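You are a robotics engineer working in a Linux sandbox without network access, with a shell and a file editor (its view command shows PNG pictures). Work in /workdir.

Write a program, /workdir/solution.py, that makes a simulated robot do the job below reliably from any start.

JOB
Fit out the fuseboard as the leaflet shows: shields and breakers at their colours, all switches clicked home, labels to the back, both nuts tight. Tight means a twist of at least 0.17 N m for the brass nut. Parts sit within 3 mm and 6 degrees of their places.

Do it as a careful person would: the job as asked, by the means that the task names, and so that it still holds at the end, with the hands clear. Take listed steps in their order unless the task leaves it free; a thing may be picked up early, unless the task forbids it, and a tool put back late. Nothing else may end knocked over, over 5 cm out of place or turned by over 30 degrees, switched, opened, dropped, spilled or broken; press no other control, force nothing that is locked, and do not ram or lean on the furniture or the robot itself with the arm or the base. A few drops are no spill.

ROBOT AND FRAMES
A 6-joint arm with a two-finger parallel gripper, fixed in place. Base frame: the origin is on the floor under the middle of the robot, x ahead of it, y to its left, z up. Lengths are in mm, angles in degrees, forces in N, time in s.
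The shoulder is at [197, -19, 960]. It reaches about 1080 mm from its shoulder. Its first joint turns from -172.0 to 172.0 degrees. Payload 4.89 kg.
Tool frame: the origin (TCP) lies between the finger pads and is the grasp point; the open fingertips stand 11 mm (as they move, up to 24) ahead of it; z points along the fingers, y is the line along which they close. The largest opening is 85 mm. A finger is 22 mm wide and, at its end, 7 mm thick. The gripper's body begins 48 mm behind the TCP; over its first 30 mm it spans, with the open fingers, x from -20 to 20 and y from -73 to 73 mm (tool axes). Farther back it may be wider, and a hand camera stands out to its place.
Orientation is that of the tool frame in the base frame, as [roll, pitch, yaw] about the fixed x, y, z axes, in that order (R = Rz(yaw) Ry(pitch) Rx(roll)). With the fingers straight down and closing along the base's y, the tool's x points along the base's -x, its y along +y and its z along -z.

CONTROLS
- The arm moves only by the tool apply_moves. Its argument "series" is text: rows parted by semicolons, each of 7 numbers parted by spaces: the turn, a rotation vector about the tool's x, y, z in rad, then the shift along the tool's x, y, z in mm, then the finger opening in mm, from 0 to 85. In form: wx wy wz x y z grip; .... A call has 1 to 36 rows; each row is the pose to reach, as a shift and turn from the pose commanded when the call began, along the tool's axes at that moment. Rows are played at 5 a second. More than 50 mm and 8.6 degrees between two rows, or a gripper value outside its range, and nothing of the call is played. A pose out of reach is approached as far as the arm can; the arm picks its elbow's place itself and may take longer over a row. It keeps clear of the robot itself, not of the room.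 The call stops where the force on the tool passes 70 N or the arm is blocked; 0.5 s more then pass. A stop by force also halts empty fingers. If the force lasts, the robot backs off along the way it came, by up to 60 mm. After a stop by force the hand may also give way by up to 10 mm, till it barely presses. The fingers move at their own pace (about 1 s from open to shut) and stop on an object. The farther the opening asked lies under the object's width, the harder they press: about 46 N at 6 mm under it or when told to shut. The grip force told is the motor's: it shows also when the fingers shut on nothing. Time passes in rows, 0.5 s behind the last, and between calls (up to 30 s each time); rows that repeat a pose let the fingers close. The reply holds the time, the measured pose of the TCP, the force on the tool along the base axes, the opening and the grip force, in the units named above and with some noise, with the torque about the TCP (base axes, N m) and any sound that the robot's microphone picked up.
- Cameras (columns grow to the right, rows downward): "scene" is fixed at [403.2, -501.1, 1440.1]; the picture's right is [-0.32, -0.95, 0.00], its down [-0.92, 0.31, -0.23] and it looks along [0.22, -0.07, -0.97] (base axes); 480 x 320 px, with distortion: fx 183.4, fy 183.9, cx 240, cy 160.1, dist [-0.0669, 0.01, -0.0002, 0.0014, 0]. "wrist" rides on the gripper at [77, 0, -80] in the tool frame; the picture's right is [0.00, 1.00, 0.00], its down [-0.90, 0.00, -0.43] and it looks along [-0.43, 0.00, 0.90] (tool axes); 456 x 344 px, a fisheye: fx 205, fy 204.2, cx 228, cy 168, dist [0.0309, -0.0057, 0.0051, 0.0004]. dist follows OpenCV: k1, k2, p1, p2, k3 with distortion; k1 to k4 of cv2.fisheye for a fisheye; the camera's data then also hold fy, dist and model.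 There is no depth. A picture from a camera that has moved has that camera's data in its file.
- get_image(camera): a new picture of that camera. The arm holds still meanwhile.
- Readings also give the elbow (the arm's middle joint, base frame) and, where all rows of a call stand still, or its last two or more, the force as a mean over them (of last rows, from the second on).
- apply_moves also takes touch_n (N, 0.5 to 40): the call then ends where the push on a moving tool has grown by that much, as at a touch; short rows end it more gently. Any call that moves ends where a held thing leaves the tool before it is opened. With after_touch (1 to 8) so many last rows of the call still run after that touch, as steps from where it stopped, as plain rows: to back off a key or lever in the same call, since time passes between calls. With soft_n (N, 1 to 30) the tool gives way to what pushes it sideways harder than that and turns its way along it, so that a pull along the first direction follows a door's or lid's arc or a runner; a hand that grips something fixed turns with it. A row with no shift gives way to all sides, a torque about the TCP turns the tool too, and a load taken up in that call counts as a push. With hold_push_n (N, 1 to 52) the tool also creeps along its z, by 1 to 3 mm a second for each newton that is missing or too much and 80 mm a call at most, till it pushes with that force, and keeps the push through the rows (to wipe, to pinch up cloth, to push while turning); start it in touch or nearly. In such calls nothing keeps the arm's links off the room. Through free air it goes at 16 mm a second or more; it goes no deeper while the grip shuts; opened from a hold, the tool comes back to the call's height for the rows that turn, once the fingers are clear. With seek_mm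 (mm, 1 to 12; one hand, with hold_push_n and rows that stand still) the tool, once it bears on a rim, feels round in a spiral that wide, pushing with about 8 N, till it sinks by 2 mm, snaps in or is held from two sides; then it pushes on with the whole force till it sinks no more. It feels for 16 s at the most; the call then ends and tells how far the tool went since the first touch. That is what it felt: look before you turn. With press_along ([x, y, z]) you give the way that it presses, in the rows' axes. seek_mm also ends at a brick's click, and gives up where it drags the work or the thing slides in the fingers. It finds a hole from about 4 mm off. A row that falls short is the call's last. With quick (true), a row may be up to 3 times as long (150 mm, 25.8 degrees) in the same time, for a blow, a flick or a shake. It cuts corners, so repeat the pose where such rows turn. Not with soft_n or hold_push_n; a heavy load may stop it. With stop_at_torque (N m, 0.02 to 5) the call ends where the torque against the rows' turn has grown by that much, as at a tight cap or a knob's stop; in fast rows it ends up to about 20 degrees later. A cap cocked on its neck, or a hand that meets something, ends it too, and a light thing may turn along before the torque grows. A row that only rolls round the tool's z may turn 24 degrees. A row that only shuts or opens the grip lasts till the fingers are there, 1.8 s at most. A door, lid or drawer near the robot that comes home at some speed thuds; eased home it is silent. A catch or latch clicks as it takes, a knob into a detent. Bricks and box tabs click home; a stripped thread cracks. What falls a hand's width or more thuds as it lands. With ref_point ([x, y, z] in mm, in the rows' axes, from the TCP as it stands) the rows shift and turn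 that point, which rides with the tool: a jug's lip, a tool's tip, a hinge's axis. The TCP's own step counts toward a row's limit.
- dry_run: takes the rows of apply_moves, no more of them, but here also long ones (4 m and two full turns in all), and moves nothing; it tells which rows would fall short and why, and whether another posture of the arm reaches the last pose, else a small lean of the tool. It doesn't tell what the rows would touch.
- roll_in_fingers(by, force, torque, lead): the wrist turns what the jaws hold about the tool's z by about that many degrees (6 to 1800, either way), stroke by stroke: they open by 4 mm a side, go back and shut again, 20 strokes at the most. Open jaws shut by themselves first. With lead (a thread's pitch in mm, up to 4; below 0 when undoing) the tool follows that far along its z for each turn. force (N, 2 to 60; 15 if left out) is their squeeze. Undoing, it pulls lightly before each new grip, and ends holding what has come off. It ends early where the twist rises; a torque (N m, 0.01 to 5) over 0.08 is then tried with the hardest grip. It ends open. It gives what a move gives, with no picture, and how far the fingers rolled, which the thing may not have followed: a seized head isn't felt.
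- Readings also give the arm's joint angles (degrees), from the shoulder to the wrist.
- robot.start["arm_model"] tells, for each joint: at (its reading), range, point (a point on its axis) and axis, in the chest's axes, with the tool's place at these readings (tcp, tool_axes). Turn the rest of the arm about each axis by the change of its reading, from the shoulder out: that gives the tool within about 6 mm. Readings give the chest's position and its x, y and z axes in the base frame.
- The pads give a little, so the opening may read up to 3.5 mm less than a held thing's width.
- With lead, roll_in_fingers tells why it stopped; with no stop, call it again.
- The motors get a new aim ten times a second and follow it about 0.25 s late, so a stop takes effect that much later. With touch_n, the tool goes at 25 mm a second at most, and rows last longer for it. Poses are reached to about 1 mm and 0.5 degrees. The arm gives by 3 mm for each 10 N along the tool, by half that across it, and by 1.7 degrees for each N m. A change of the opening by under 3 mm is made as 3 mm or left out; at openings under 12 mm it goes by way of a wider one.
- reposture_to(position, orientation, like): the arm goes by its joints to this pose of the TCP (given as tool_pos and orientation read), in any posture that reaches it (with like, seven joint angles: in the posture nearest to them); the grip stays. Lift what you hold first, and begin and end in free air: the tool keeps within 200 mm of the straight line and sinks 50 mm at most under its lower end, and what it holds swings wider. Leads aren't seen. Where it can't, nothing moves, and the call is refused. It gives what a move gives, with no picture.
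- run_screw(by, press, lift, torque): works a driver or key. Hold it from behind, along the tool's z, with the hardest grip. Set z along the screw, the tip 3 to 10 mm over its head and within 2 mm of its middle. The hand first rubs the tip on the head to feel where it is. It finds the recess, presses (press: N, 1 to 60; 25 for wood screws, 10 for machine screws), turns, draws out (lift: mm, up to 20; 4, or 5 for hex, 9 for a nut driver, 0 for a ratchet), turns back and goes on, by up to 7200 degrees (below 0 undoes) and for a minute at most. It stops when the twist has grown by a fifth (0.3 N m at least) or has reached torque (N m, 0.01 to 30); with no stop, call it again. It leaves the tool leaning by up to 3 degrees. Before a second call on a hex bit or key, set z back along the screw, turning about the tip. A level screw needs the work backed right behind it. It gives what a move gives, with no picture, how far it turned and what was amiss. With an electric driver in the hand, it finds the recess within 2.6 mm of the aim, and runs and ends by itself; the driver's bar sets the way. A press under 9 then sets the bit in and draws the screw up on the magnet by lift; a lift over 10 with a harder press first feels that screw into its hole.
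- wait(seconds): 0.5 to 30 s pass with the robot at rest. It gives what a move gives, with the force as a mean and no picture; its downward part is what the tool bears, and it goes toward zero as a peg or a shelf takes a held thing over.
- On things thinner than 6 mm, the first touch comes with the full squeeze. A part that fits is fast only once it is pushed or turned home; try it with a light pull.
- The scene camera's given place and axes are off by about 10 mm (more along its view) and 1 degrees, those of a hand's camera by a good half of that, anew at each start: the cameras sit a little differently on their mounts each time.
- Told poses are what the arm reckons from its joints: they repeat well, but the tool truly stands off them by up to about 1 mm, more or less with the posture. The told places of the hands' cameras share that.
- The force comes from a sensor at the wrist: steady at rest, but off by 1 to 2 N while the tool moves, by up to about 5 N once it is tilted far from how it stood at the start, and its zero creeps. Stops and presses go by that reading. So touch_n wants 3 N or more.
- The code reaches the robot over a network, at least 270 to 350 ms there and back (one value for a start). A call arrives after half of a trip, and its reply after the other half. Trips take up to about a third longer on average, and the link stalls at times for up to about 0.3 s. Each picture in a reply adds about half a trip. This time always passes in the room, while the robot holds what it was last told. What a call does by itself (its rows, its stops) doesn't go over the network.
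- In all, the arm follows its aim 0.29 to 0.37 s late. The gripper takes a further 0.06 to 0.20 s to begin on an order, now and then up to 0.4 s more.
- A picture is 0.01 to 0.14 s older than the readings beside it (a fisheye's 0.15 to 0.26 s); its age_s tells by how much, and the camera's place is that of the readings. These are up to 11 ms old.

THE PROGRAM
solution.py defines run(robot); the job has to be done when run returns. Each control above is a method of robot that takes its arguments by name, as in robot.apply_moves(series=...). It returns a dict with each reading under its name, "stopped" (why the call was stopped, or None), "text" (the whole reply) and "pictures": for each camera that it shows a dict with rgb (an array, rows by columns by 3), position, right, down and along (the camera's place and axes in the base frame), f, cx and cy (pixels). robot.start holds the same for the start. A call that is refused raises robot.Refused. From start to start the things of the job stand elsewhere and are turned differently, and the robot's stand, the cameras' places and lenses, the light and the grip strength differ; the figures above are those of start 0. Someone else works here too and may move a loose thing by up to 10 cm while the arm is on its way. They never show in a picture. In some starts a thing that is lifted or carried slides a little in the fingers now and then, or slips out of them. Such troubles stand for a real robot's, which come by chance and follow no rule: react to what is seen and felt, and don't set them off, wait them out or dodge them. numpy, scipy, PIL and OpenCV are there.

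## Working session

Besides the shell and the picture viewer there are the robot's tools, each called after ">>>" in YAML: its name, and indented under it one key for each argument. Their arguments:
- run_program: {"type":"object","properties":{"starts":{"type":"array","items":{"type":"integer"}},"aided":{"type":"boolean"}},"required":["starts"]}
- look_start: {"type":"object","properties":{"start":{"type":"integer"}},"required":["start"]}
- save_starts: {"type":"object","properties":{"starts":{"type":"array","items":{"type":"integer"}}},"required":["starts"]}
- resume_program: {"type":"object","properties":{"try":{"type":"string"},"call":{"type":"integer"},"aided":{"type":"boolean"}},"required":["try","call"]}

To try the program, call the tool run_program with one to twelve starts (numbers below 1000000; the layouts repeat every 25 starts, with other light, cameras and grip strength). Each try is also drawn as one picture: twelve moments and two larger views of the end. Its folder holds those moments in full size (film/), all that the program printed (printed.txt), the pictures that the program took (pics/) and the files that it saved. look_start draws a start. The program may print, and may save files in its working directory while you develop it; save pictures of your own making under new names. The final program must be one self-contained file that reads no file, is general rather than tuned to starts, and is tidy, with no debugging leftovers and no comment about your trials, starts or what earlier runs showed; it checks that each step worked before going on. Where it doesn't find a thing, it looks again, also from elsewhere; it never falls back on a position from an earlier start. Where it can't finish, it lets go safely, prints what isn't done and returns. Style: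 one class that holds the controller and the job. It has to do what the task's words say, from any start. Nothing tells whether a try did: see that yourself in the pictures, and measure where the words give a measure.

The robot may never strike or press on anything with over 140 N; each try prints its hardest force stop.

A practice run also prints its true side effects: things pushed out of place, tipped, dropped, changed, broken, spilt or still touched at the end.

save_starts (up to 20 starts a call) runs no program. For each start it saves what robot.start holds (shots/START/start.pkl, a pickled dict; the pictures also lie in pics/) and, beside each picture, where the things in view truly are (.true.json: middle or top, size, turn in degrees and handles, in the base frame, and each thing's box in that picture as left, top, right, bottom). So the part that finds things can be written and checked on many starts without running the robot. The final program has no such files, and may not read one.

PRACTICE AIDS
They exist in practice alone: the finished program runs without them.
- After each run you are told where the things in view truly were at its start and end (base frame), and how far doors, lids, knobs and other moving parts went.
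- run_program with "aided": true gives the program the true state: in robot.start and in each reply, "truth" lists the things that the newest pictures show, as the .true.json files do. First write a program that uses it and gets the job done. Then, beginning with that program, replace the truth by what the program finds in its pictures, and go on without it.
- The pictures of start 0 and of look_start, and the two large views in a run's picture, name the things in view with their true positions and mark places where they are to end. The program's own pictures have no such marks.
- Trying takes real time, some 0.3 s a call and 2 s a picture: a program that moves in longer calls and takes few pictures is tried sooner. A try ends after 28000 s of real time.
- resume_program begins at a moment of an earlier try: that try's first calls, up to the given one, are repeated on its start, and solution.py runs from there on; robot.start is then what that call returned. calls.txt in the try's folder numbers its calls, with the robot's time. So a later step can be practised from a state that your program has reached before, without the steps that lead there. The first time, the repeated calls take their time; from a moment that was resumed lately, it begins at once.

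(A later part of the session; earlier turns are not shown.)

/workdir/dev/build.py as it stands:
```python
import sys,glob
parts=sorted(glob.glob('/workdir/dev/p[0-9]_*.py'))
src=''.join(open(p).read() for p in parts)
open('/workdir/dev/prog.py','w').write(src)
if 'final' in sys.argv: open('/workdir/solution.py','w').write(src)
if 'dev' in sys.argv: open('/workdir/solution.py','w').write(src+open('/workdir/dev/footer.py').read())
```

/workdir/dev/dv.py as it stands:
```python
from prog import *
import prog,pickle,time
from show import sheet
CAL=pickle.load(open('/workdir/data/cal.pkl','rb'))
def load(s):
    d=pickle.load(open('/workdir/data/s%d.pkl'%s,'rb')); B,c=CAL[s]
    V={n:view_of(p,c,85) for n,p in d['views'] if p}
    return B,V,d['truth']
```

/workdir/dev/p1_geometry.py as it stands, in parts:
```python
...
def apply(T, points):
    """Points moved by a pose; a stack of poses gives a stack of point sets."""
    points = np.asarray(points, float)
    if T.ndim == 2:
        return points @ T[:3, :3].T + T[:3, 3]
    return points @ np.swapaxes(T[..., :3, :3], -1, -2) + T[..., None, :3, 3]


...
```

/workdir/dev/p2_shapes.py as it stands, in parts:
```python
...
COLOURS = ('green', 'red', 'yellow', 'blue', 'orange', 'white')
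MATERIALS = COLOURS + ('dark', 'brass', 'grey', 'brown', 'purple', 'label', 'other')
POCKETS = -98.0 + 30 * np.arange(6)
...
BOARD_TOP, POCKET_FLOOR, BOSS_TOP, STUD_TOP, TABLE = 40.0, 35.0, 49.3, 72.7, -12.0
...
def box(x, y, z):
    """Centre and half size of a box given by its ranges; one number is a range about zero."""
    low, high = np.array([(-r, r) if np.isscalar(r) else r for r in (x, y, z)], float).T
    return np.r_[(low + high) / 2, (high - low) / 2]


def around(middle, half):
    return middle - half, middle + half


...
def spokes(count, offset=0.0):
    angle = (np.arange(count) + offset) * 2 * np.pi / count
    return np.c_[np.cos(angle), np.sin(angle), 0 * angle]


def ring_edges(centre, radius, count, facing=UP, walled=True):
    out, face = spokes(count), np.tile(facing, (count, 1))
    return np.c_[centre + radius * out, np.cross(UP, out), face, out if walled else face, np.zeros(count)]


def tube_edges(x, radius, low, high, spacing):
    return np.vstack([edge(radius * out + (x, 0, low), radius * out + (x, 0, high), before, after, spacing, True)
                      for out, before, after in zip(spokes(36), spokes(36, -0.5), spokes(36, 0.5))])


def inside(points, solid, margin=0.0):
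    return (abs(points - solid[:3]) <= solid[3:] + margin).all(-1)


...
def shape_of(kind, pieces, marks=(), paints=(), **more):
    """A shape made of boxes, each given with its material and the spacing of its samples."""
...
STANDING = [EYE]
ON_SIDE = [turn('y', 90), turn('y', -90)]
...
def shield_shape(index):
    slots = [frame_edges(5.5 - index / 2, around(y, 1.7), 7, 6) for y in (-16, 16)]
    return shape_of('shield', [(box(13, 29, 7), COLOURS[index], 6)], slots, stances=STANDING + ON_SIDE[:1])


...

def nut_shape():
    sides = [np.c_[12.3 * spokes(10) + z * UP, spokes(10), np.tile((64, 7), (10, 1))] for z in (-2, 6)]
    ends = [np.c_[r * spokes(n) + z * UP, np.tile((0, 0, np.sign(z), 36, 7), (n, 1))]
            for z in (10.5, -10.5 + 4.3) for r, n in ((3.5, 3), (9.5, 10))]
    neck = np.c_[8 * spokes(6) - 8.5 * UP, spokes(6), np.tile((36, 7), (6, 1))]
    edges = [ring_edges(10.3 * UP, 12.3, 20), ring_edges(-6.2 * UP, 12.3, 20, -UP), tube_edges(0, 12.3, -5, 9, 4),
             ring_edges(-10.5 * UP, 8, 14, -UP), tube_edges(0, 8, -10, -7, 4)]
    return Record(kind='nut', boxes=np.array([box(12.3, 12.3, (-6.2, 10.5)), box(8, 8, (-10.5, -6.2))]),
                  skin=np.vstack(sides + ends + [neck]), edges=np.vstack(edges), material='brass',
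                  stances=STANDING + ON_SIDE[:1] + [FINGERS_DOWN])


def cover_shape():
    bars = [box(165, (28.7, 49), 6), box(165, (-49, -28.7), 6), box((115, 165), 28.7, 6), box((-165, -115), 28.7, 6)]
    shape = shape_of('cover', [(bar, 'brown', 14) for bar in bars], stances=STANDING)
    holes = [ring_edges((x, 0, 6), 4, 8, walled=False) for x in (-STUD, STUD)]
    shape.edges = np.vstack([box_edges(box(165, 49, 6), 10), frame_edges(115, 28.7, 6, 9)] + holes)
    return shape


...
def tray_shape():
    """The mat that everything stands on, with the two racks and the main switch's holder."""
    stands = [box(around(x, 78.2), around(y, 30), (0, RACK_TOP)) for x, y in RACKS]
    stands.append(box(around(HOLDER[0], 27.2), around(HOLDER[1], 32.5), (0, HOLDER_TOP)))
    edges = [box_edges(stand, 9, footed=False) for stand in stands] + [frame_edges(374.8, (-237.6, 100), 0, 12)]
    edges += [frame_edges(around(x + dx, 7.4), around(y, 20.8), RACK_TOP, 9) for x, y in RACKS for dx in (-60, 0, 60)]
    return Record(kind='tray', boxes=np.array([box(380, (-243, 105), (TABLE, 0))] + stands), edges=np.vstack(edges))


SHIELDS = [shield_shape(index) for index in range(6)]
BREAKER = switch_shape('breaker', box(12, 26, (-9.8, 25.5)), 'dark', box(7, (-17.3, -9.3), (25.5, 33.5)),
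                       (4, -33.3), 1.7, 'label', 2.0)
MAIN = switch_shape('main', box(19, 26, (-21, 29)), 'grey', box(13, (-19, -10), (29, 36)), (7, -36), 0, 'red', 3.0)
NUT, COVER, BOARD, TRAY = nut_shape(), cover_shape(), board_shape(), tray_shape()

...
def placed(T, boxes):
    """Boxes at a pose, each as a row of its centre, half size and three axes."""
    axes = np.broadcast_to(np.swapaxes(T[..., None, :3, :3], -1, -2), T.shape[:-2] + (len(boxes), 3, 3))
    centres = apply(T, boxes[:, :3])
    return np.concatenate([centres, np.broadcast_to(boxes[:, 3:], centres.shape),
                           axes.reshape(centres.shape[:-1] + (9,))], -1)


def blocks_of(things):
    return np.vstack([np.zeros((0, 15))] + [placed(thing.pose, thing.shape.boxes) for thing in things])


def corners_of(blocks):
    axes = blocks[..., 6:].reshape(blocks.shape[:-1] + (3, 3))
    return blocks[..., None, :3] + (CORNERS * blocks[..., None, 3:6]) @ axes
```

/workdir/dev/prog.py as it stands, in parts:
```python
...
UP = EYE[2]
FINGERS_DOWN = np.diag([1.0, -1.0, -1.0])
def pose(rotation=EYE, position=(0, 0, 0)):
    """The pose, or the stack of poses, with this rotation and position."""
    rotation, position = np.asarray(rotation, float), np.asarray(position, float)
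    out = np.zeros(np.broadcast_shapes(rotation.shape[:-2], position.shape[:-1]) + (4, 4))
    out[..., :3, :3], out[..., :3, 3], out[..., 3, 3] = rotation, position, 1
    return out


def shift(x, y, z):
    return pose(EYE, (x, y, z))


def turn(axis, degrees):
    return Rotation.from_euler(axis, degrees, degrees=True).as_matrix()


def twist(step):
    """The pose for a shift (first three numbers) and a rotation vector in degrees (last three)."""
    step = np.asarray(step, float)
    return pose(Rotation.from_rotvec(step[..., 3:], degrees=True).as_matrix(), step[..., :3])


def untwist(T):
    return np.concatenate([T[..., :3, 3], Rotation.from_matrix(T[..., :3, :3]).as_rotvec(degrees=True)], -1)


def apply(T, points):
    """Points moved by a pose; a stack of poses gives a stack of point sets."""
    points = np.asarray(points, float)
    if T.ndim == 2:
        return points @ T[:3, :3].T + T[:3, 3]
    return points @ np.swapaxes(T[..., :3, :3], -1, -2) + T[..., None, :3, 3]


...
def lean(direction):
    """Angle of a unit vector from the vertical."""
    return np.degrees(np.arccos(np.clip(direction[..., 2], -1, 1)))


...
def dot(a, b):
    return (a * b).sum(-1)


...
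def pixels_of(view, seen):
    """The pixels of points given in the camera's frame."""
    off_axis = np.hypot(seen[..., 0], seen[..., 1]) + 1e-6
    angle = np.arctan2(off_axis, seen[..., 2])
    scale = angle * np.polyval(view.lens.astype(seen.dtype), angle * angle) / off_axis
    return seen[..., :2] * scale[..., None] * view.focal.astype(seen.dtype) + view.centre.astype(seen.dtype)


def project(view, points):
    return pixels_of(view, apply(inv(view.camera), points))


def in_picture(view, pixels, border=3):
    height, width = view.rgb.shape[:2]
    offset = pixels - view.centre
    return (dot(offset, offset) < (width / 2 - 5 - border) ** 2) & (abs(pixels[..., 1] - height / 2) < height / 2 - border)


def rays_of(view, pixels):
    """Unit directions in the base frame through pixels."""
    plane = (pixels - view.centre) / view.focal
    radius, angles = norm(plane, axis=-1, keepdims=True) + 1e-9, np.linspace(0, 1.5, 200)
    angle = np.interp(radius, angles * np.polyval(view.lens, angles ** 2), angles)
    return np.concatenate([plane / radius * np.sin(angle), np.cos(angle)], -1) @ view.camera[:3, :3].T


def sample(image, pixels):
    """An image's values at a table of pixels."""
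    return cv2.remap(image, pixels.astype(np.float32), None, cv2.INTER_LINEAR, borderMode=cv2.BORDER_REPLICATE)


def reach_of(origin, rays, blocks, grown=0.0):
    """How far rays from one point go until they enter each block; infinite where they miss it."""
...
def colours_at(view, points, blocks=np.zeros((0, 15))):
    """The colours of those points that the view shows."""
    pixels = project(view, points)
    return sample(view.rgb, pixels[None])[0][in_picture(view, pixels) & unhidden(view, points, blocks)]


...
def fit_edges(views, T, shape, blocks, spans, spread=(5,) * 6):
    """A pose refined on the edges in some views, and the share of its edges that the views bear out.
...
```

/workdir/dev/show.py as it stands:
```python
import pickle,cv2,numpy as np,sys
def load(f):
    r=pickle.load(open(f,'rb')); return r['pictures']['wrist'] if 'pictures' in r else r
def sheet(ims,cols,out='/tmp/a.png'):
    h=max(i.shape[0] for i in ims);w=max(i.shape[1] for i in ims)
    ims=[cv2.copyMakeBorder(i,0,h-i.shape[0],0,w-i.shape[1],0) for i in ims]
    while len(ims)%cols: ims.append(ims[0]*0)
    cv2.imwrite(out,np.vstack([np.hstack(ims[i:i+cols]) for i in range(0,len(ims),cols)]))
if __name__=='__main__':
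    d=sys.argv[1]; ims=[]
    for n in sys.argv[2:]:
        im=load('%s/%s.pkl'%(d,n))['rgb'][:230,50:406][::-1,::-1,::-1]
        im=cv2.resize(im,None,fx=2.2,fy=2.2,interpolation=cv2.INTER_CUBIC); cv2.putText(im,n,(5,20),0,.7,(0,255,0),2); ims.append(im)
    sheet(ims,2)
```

View /tmp/a.png

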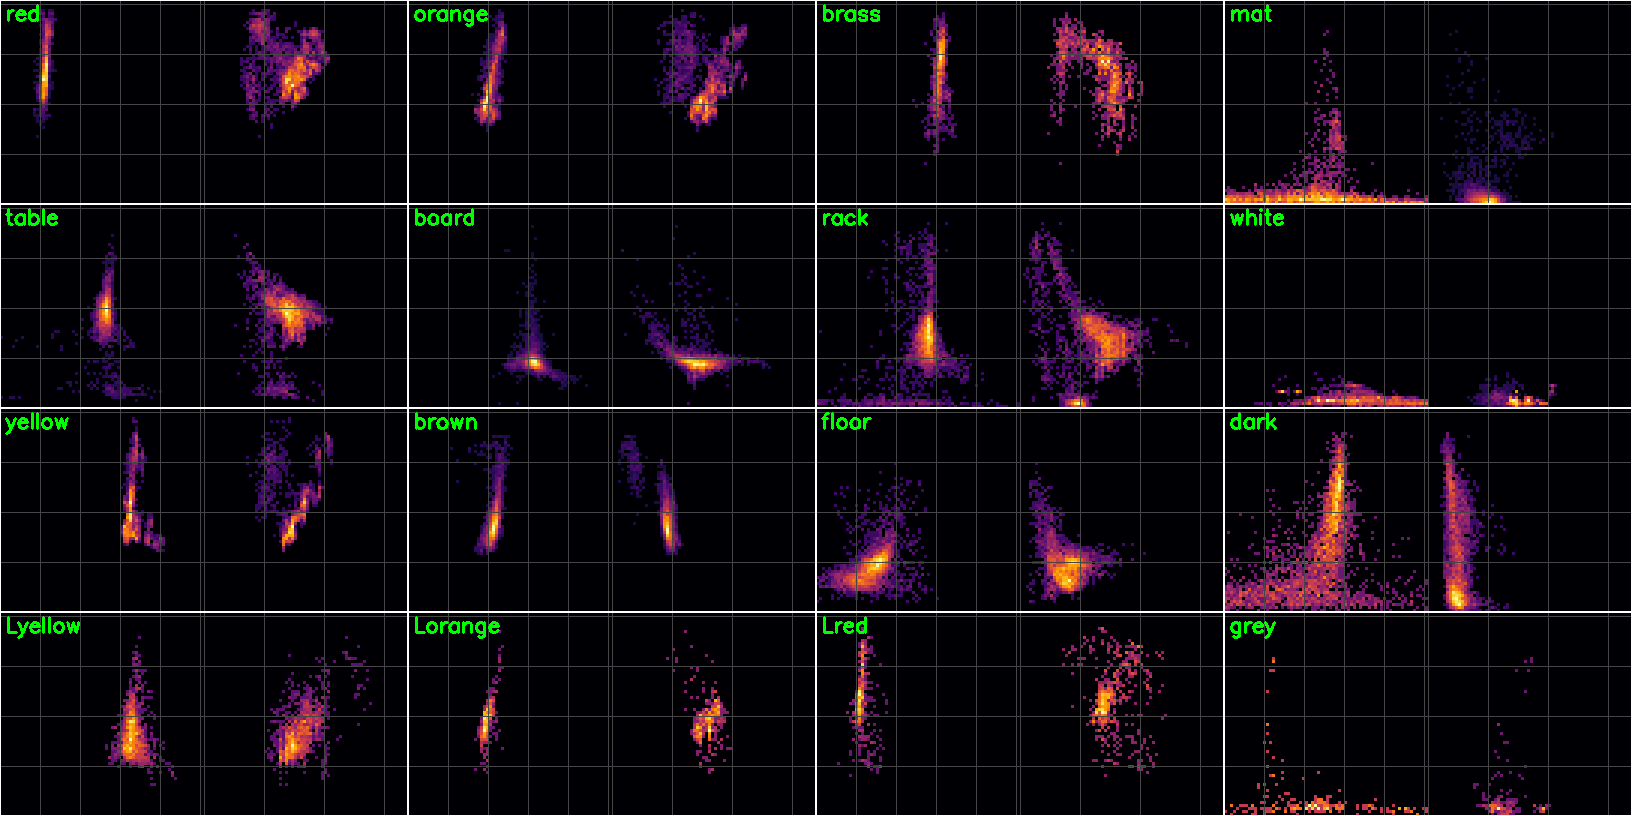

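```bash
cd /workdir/dev; python - <<'E'
s=open('p2_shapes.py').read()
s=s.replace("""'purple', 'label', 'other')""","""'purple', 'label')""")
s=s.replace("""    return Record(kind='tray', boxes=np.array([box(380, (-243, 105), (TABLE, 0))] + stands), edges=np.vstack(edges))""",
"""    stops = [box(around(x, 18), around(y, 18), (0, 14)) for x in (-162, 162) for y in (-70, 47)]
    return Record(kind='tray', boxes=np.array([box(380, (-243, 105), (TABLE, 0))] + stands + stops),
                  edges=np.vstack(edges))""")
old=s[s.index("def nut_shape"):s.index("def cover_shape")]
new='''def nut_shape():
    def band(radius, z, count, area, facing=None, material='brass'):
        normals = spokes(count) if facing is None else np.tile(facing, (count, 1))
        return np.c_[radius * spokes(count) + z * UP, normals, np.tile((area, MATERIALS.index(material)), (count, 1))]

    skin = [band(12.3, z, 16, 26) for z in (-3.5, 2, 7.5)] + [band(8, -8.5, 10, 22), band(1.5, -10.5, 3, 30, -UP, 'dark')]
    skin += [band(radius, 10.5, count, 19, UP) for radius, count in ((2.5, 3), (6.5, 8), (10.3, 14))]
    skin += [band(6, -10.5, 8, 20, -UP), band(10.3, -6.2, 14, 19, -UP)]
    edges = [ring_edges(10.3 * UP, 12.3, 20), ring_edges(-6.2 * UP, 12.3, 20, -UP), tube_edges(0, 12.3, -5, 9, 4),
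             ring_edges(-10.5 * UP, 8, 14, -UP), tube_edges(0, 8, -10, -7, 4)]
    return Record(kind='nut', boxes=np.array([box(12.3, 12.3, (-6.2, 10.5)), box(8, 8, (-10.5, -6.2))]),
                  skin=np.vstack(skin), edges=np.vstack(edges), material='brass', turns=24,
                  stances=STANDING + ON_SIDE[:1] + [FINGERS_DOWN])


'''
s=s.replace(old,new)
s=s.replace("stances=STANDING + ON_SIDE[:1])","stances=STANDING + ON_SIDE[:1])")
s=s.replace("NUT, COVER, BOARD","SCRAP_BIN = shape_of('bin', [(box(45, 62, 12), 'purple', 12)], stances=STANDING)\nNUT, COVER, BOARD")
s=s.replace(" turns=24,","")
open('p2_shapes.py','w').write(s)
E
cat > p4_search.py <<'E'


# ------------------------------------------------------------------------------- finding the parts

MAT = np.array([(x, y, 0) for x in range(-360, 361, 20) for y in range(-225, 91, 20)])
ANY_HUE = (-999, 999, 1)
# Each look of a material: what lies behind it, then hue, saturation and brightness against the mat
# as lowest value, highest value and the softness of those limits.
LOOKS = {
    'green': [('any', (100, 155, 10), (0.2, 2, 0.08), (0.3, 9, 0.1))],
    'red': [('any', (-15, 10.5, 4), (0.36, 2, 0.08), (0.55, 9, 0.1))],
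    'yellow': [('any', (40.5, 66, 2.5), (0.3, 2, 0.04), (0.85, 9, 0.1)), ('mat', (38, 66, 3), (0.2, 2, 0.05), (0.8, 9, 0.1))],
    'blue': [('any', (200, 240, 8), (0.24, 2, 0.08), (0.4, 9, 0.1))],
    'orange': [('any', (11, 28, 2.5), (0.32, 2, 0.06), (1.1, 9, 0.1)), ('mat', (11, 31, 3), (0.27, 2, 0.06), (0.95, 9, 0.1))],
    'white': [('any', ANY_HUE, (-1, 0.14, 0.04), (1.2, 9, 0.15))],
    'dark': [('any', ANY_HUE, (-1, 0.14, 0.05), (-1, 0.68, 0.12)), ('any', (21, 330, 5), (-1, 2, 1), (-1, 0.62, 0.12))],
    'brass': [('any', (37.5, 58, 2), (0.4, 2, 0.08), (0.5, 9, 0.1)), ('mat', (34, 58, 3), (0.2, 2, 0.08), (0.45, 9, 0.1))],
    'grey': [('any', ANY_HUE, (-1, 0.14, 0.05), (1.0, 9, 0.3)), ('off', ANY_HUE, (-1, 0.16, 0.05), (0.62, 9, 0.15))],
    'brown': [('any', (14, 29.5, 2.5), (0.27, 2, 0.06), (0.2, 1.2, 0.1))],
    'purple': [('any', (262, 315, 8), (0.2, 2, 0.08), (0.4, 9, 0.1))],
}


def depth_of(view, blocks):
    """The distance to the nearest block at each pixel."""
    depth = np.full(view.rays.shape[:2], np.inf, np.float32)
    corners = corners_of(blocks)
    outlines = project(view, np.concatenate([corners, (corners + corners[:, [1, 3, 0, 2, 5, 7, 4, 6]]) / 2], 1))
    for block, outline in zip(blocks, outlines):
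        (left, top), (right, bottom) = np.maximum(outline.min(0) - 6, 0), np.maximum(outline.max(0) + 7, 0)
        patch = np.s_[int(top):int(bottom), int(left):int(right)]
        rays = view.rays[patch]
        reach = reach_of(view.camera[:3, 3], rays.reshape(-1, 3), block[None]).reshape(rays.shape[:2])
        depth[patch] = np.minimum(depth[patch], reach)
    return depth


def prepare(view, board, grey):
    """Work out what the fixed things hide in a view, and its colours against the mat's grey.
    The grey of an earlier view serves where this one shows too little of the mat."""
    pixels = np.dstack(np.indices(view.rgb.shape[:2])[::-1])
    view.rays = rays_of(view, pixels).astype(np.float32)
    fixed = placed(board, np.vstack([BOARD.boxes, TRAY.boxes[1:]]))
    view.blind = ~in_picture(view, pixels) | np.isfinite(depth_of(view, view.hand + np.r_[0, 0, 0, 1, 1, 1, [0] * 9]))
    view.depth = depth_of(view, fixed)
    view.on_mat = np.isfinite(depth_of(view, placed(board, box(373, (-236, 98), (-1, 0))[None]))) & np.isinf(view.depth)
    mat = colours_at(view, apply(board, MAT), fixed) + 5
    if grey is not None:
        balanced = mat / grey
        mat = mat[np.ptp(balanced, axis=1) < 0.13 * balanced.max(1)]
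    elif len(mat):
        mat = mat[mat[:, 2] / mat[:, 0] > np.percentile(mat[:, 2] / mat[:, 0], 55)]
    view.grey = np.median(mat, 0) if len(mat) > 12 else grey
    hue, saturation, value = cv2.split(cv2.cvtColor(cv2.GaussianBlur((view.rgb + 5) / view.grey.astype(np.float32),
                                                                     (0, 0), 0.6), cv2.COLOR_RGB2HSV))
    view.features, view.maps = ((hue + 30) % 360 - 30, saturation, value), {}
    return view


def material_map(view, material):
    """From -1 to 1, how well each pixel suits a material."""
    if material not in view.maps:
        if material == 'label':
            fits = [material_map(view, colour) for colour in COLOURS]
        else:
            fits = []
            for behind, *limits in LOOKS[material]:
                fit = np.min([np.minimum(x - low, high - x) / soft for x, (low, high, soft) in zip(view.features, limits)], 0)
                fits.append(fit if behind == 'any' else np.where(view.on_mat == (behind == 'mat'), fit, -1))
        view.maps[material] = np.clip(np.max(fits, 0), -1, 1).astype(np.float32)
    return view.maps[material]


def evidence_for(view, shape, others):
    """The maps of a shape's materials, one under the other, without what other things account for."""
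    used, layer = np.unique(shape.skin[:, 7].astype(int), return_inverse=True)
    theirs = depth_of(view, others)
    taken = cv2.dilate((theirs < view.depth).astype(np.uint8), np.ones((3, 3), np.uint8)) > 0
    maps = [material_map(view, MATERIALS[k]) for k in used]
    depth = np.where(view.blind, 0, np.minimum(np.minimum(view.depth, theirs), 1e4)).astype(np.float32)
    return Record(view=view, maps=np.vstack([np.where(taken, np.minimum(m, 0), m) for m in maps]), depth=depth,
                  rows=(layer * len(depth)).astype(np.float32), main=list(used).index(MATERIALS.index(shape.material)))


def tally(clues, poses, shape, every=1):
    """For each pose, the area that suits the shape's materials less that which does not, and the area seen."""
    skin = shape.skin[::every].astype(np.float32)
    outer = ~inside(skin[:, :3], shape.boxes[0], 0.1) & (shape is not COVER)
    suited, shown = np.zeros(len(poses)), np.zeros(len(poses))
    for clue in clues:
        seen = (inv(clue.view.camera) @ poses).astype(np.float32)
        eyes, points = -(seen[:, None, :3, 3] @ seen[:, :3, :3])[:, 0], apply(seen, skin[:, :3])
        distance = np.sqrt(np.einsum('ijk,ijk->ij', points, points))
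        pixels = np.clip(pixels_of(clue.view, points), 0, np.float32(clue.depth.shape[::-1]) - 1)
        area = skin[:, 6] * every * np.maximum(eyes @ skin[:, 3:6].T - dot(skin[:, :3], skin[:, 3:6]), 0) / distance
        area *= (200 / np.maximum(distance, 120)) ** 2
        area *= cv2.remap(clue.depth, pixels, None, cv2.INTER_NEAREST) > distance - 3
        if outer.any():
            slowness = 1 / (eyes[:, None] - skin[outer, :3] + 1e-6)
            middle, spread = (shape.boxes[0, :3] - skin[outer, :3]) * slowness, shape.boxes[0, 3:] * abs(slowness)
            near = (middle - spread).max(-1)
            area[:, outer] *= (near < 0) | (near > (middle + spread).min(-1))
        pixels[..., 1] += clue.rows[::every]
        suited += dot(area, sample(clue.maps, pixels))
        shown += area.sum(1)
    return suited, shown


def climb(score, poses, steps, axes=range(6), arm=25.0):
    """Move each pose uphill on a score, in shrinking steps along and about its own axes."""
    probes, best = np.eye(6)[list(axes)] * np.r_[1, 1, 1, [57.3 / arm] * 3], score(poses)
    for step in steps:
        tried = poses[:, None] @ twist(step * np.vstack([probes, -probes]))
        values = score(tried.reshape(-1, 4, 4)).reshape(len(poses), -1)
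        plus, minus = np.split(values, 2, 1)
        bend = np.maximum(2 * best[:, None] - plus - minus, abs(plus - minus).max(1, keepdims=True) / 3 + 1e-6)
        joint = poses @ twist(step * np.clip((plus - minus) / (2 * bend), -1, 1) @ probes)
        tried = np.concatenate([poses[:, None], joint[:, None], tried], 1)
        values = np.c_[best, score(joint), values]
        poses, best = tried[np.arange(len(poses)), values.argmax(1)], values.max(1)
    return poses, best


def seeds_for(clues, points, count):
    """The points, well apart, at which most views show a shape's main material."""
    total, weight = np.zeros(len(points)), np.full(len(points), 1.0)
    for clue in clues:
        height = len(clue.depth)
        blurred = cv2.GaussianBlur(clue.maps[clue.main * height:][:height], (0, 0), 3)
        distance = norm(points - clue.view.camera[:3, 3], axis=1)
        column, row = np.clip(project(clue.view, points).round().astype(int), 0, np.array(blurred.shape[::-1]) - 1).T
        seen = (clue.depth[row, column] > distance) * (250 / np.maximum(distance, 200)) ** 2
        total, weight = total + seen * blurred[row, column], weight + seen
    rating, seeds = total / weight, []
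    while len(seeds) < count and rating.max() > 0.08:
        seeds.append(points[rating.argmax()])
        rating[norm((points - seeds[-1]) * (1, 1, 0.6), axis=1) < 20] = 0
    return np.array(seeds)


def nearest_views(views, point, count):
    """The views that show a point best."""
    showing = [view for view in views if in_picture(view, project(view, point), 12)
               and not view.blind[tuple(project(view, point)[::-1].astype(int))]]
    return sorted(showing, key=lambda view: norm(view.camera[:3, 3] - point))[:count]


def sunk(board, poses, shape):
    """How far poses reach under the mat or the table."""
    x, y, z = np.moveaxis(corners_of(placed(inv(board) @ poses, shape.boxes[:1]))[:, 0], -1, 0)
    ground = np.where((abs(x) < 374) & (y > -237) & (y < 99), 0, TABLE)
    return np.maximum(ground - z - (5 if shape is NUT else 1.5), 0).max(1)


def locate(clues, board, shape, blocks, starts, coarse=True):
    """The best fit of a shape that can be reached from some starting poses, with its marks of quality."""
    def score(poses, every=1):
        suited, shown = tally(clues, poses, shape, every)
        return suited - 0.03 * shown * sunk(board, poses, shape)

    arm, sparse, options = norm(shape.boxes[0, 3:]), 1 if shape is NUT else 3, []
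    rounds = ((24, (7, 5, 5)), (10, (4, 4, 3, 2))) if coarse else ((10, (3, 2)),)
    for keep, steps in rounds:
        starts = starts[np.argsort(-score(starts, sparse))[:keep]]
        starts = climb(lambda poses: score(poses, sparse), starts, steps, arm=arm)[0]
    distinct = []
    for T in starts[np.argsort(-score(starts))]:
        if all(norm(untwist(inv(T) @ other) / (1, 1, 1, 3, 3, 3)) > 5 for other in distinct):
            distinct.append(T)
    for T in climb(score, np.array(distinct[:4]), (2, 1.5, 1, 1), arm=arm)[0]:
        T, share = fit_edges([clue.view for clue in clues], T, shape, blocks, (3, 2.5, 2, 1.5, 1.5))
        suited, shown = (x[0] for x in tally(clues, T[None], shape))
        options.append(Record(shape=shape, pose=T, share=share, fill=suited / (shown + 1), shown=shown,
                              merit=(score(T[None])[0] + 0.3 * shown) * share))
    return max(options, key=lambda option: option.merit)


def stances_at(point, shape):
    """Poses of a shape in all its stances and headings, with the middle of its body at a point."""
    headings = turn('z', np.arange(0, 360, 20)[:, None])
    rotations = np.vstack([headings @ stance for stance in shape.stances])
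    return pose(rotations, point) @ shift(*-shape.boxes[0, :3] * (shape is not COVER))


def search(views, board, shape, others, points, count=1):
    """Up to so many things of a shape, best first, whose bodies lie near some of the points."""
    fixed, found, tried = placed(board, np.vstack([BOARD.boxes, TRAY.boxes])), [], []
    clues = {id(view): evidence_for(view, shape, blocks_of(others)) for view in views}
    for seed in seeds_for(clues.values(), points, 3 * count + 2):
        near = [clues[id(view)] for view in nearest_views(views, seed, 5)]
        if len(near) > 1 and not any(inside(apply(inv(thing.pose), seed), shape.boxes[0], 2) for thing in tried):
            tried.append(locate(near, board, shape, np.vstack([fixed, blocks_of(others)]), stances_at(seed, shape)))
    return tried
E
python build.py; cat > t_find.py <<'E'
from dv import *
import sys
np.set_printoptions(linewidth=200,suppress=True)
G=np.array([(x,y,z) for x in range(-500,460,8) for y in range(-300,170,8) for z in (5,20,35,50)])
for s in eval(sys.argv[1]):
    B,V,tr=load(s); t0=time.time(); g=None; views=[]
    for n,v in V.items():
        if n.startswith('sur') or n in('cal0','cal4'): prepare(v,B,g); g=v.grey; views.append(v)
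    print('start',s,'prep',round(time.time()-t0,1))
    for nm,sh,cnt in [(c+' shield',SHIELDS[i],1) for i,c in enumerate(COLOURS)]+[('breaker',BREAKER,6),('main',MAIN,1),('nut',NUT,2)]:
        t0=time.time(); f=search(views,B,sh,[],apply(B,G),cnt); T=[t for t in tr if nm in t['name']]
        o=[]
        for r in sorted(f,key=lambda r:-r.fill*r.share):
            t=min(T,key=lambda t:norm(r.pose[:3,3]-t['centre'])); e=norm(r.pose[:3,3]-t['centre'])
            o.append('%s%.1f/%.0f f%.2f s%.2f'%('' if e<4 else '!',e,abs(lean(r.pose[:3,2])-t['tilt']),r.fill,r.share))
        print('  ',nm,round(time.time()-t0,1),' | '.join(o[:cnt+2]))
E
python t_find.py 0,1,18
```

```text
start 0 prep 0.3Traceback (most recent call last):
  File "/workdir/dev/t_find.py", line 11, in <module>
    t0=time.time(); f=search(views,B,sh,[],apply(B,G),cnt); T=[t for t in tr if nm in t['name']]
                      ~~~~~~^^^^^^^^^^^^^^^^^^^^^^^^^^^^^^
  File "/workdir/dev/prog.py", line 772, in search
    tried.append(locate(near, board, shape, np.vstack([fixed, blocks_of(others)]), stances_at(seed, shape)))
                 ~~~~~~^^^^^^^^^^^^^^^^^^^^^^^^^^^^^^^^^^^^^^^^^^^^^^^^^^^^^^^^^^^^^^^^^^^^^^^^^^^^^^^^^^^^
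  File "/workdir/dev/prog.py", line 744, in locate
    starts = starts[np.argsort(-score(starts, sparse))[:keep]]
                                ~~~~~^^^^^^^^^^^^^^^^
  File "/workdir/dev/prog.py", line 738, in score
    suited, shown = tally(clues, poses, shape, every)
                    ~~~~~^^^^^^^^^^^^^^^^^^^^^^^^^^^^
  File "/workdir/dev/prog.py", line 677, in tally
    area *= cv2.remap(clue.depth, pixels, None, cv2.INTER_NEAREST) > distance - 3
            ~~~~~~~~~^^^^^^^^^^^^^^^^^^^^^^^^^^^^^^^^^^^^^^^^^^^^^
cv2.error: OpenCV(4.12.0) /io/opencv/modules/imgproc/src/imgwarp.cpp:1821: error: (-215:Assertion failed) ((map1.type() == CV_32FC2 || map1.type() == CV_16SC2) && map2.empty()) || (map1.type() == CV_32FC1 && map2.type() == CV_32FC1) in function 'remap'
```

```bash
cd /workdir/dev; sed -i 's/    points = np.asarray(points, float)$/    points = np.asarray(points, T.dtype)/' p1_geometry.py; python build.py; wc -l p?_*.py; python t_find.py 0,1,18
```

```text
  172 p1_geometry.py
  204 p2_shapes.py
  204 p3_vision.py
  193 p4_search.py
  773 total
start 0 prep 0.3
   green shield 0.4 0.7/2 f0.95 s0.93 | 0.7/1 f0.95 s0.93 | 0.6/1 f0.94 s0.92
   red shield 0.4 0.7/2 f0.99 s0.92 | 0.8/2 f0.99 s0.92 | 0.8/2 f0.99 s0.92
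   yellow shield 0.3 0.7/1 f0.99 s0.92 | !647.2/103 f0.08 s0.45 | !245.3/96 f-0.22 s0.22
   blue shield 0.2 0.8/3 f0.98 s0.95 | 0.7/2 f0.98 s0.94 | 0.6/1 f0.98 s0.93
   orange shield 0.4 0.6/0 f0.95 s0.93 | 0.6/1 f0.95 s0.93 | !423.7/1 f0.70 s0.37
   white shield 0.4 0.4/0 f0.85 s0.83 | !290.3/108 f0.96 s0.37 | !244.4/21 f0.84 s0.34
   breaker 1.3 0.9/2 f0.72 s0.83 | 0.6/0 f0.51 s0.85 | 1.2/5 f0.43 s0.74 | 1.3/0 f0.27 s0.67 | !56.8/92 f0.27 s0.49 | !49.8/95 f0.17 s0.51 | !4.1/115 f0.07 s0.44 | !34.6/113 f0.02 s0.49
   main 0.7 1.1/1 f0.66 s0.79 | !146.8/13 f0.59 s0.36 | !274.9/11 f0.21 s0.27
   nut 0.9 0.8/5 f1.00 s0.82 | !118.3/90 f0.86 s0.69 | !118.8/90 f0.85 s0.57 | 2.5/71 f0.72 s0.66
start 1 prep 0.2
   green shield 0.3 1.7/6 f0.81 s0.79 | !22.6/79 f0.19 s0.51 | !22.8/21 f0.21 s0.42
   red shield 0.4 0.5/2 f0.97 s0.90 | 0.6/3 f0.97 s0.90 | 0.3/1 f0.97 s0.90
   yellow shield 0.3 0.7/0 f0.98 s0.96 | 0.7/0 f0.96 s0.93 | 0.7/0 f0.96 s0.92
   blue shield 0.1 1.0/1 f0.93 s0.90 | 0.6/3 f0.91 s0.88
   orange shield 0.4 0.6/1 f0.96 s0.93 | 0.5/1 f0.96 s0.93 | !445.3/8 f0.67 s0.32
   white shield 0.4 0.8/4 f0.70 s0.88 | !393.5/47 f0.93 s0.32 | !317.8/69 f0.91 s0.30
   breaker 0.8 0.9/2 f0.75 s0.82 | 1.1/1 f0.63 s0.81 | 0.2/2 f0.60 s0.78 | 0.7/1 f0.50 s0.82 | !19.9/4 f0.24 s0.36 | !8.8/71 f-0.01 s0.39
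   main 0.6 1.3/0 f0.61 s0.80 | !239.5/9 f0.32 s0.31 | !281.5/20 f0.04 s0.27
   nut 1.0 0.3/2 f0.99 s0.82 | !215.9/39 f0.99 s0.46 | !209.1/26 f1.00 s0.45 | 2.0/69 f0.67 s0.66
start 18 prep 0.2
   green shield 0.4 1.6/2 f0.87 s0.78 | 1.6/2 f0.86 s0.78 | 2.0/13 f0.86 s0.64
   red shield 0.4 0.8/1 f0.99 s0.90 | 0.8/2 f0.99 s0.90 | 0.8/1 f0.99 s0.88
   yellow shield 0.4 0.7/1 f1.00 s0.84 | 0.7/1 f1.00 s0.84 | !255.9/7 f0.02 s0.40
   blue shield 0.2 1.4/2 f0.98 s0.90 | 1.4/1 f0.98 s0.90 | !694.0/96 f-0.69 s0.26
   orange shield 0.4 0.7/1 f0.53 s0.68 | !420.8/8 f0.83 s0.14 | !416.2/18 f0.76 s0.15
   white shield 0.4 0.6/4 f0.90 s0.89 | !298.6/20 f0.97 s0.33 | !381.9/58 f1.00 s0.30
   breaker 1.1 1.7/0 f0.62 s0.75 | 1.7/1 f0.62 s0.75 | !54.9/106 f0.27 s1.00 | 1.7/2 f0.29 s0.76 | !12.8/4 f0.22 s0.44 | !8.7/2 f0.13 s0.31 | 2.6/5 f0.10 s0.37 | !9.2/1 f-0.12 s0.34
   main 0.6 1.4/0 f0.49 s0.81 | !225.3/56 f0.49 s0.36 | !222.6/2 f0.40 s0.33
   nut 0.7 0.5/3 f1.00 s0.74 | 0.5/2 f0.92 s0.75 | !207.7/27 f1.00 s0.40 | !207.7/27 f1.00 s0.40
```

```bash
cd /workdir/dev; cat > t_map.py <<'E'
from dv import *
import sys
ims=[]
for s in eval(sys.argv[1]):
    B,V,tr=load(s); g=None
    for n,v in V.items():
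        if n.startswith('sur') or n in('cal0','cal4'): prepare(v,B,g); g=v.grey
    for n in sys.argv[2].split(','):
        v=V[n]; ims.append(v.rgb[:230,40:416,::-1][::-1,::-1].astype(np.uint8))
        for m in sys.argv[3].split(','):
            a=material_map(v,m); im=np.dstack([a*127+128]*3); im[v.blind]=(100,0,0); ims.append(im[:230,40:416][::-1,::-1].astype(np.uint8))
sheet(ims,len(sys.argv[3].split(','))+1)
E
python t_map.py 0,18,23 sur5,sur7 dark,brass,label
```

```text
(no output)
```

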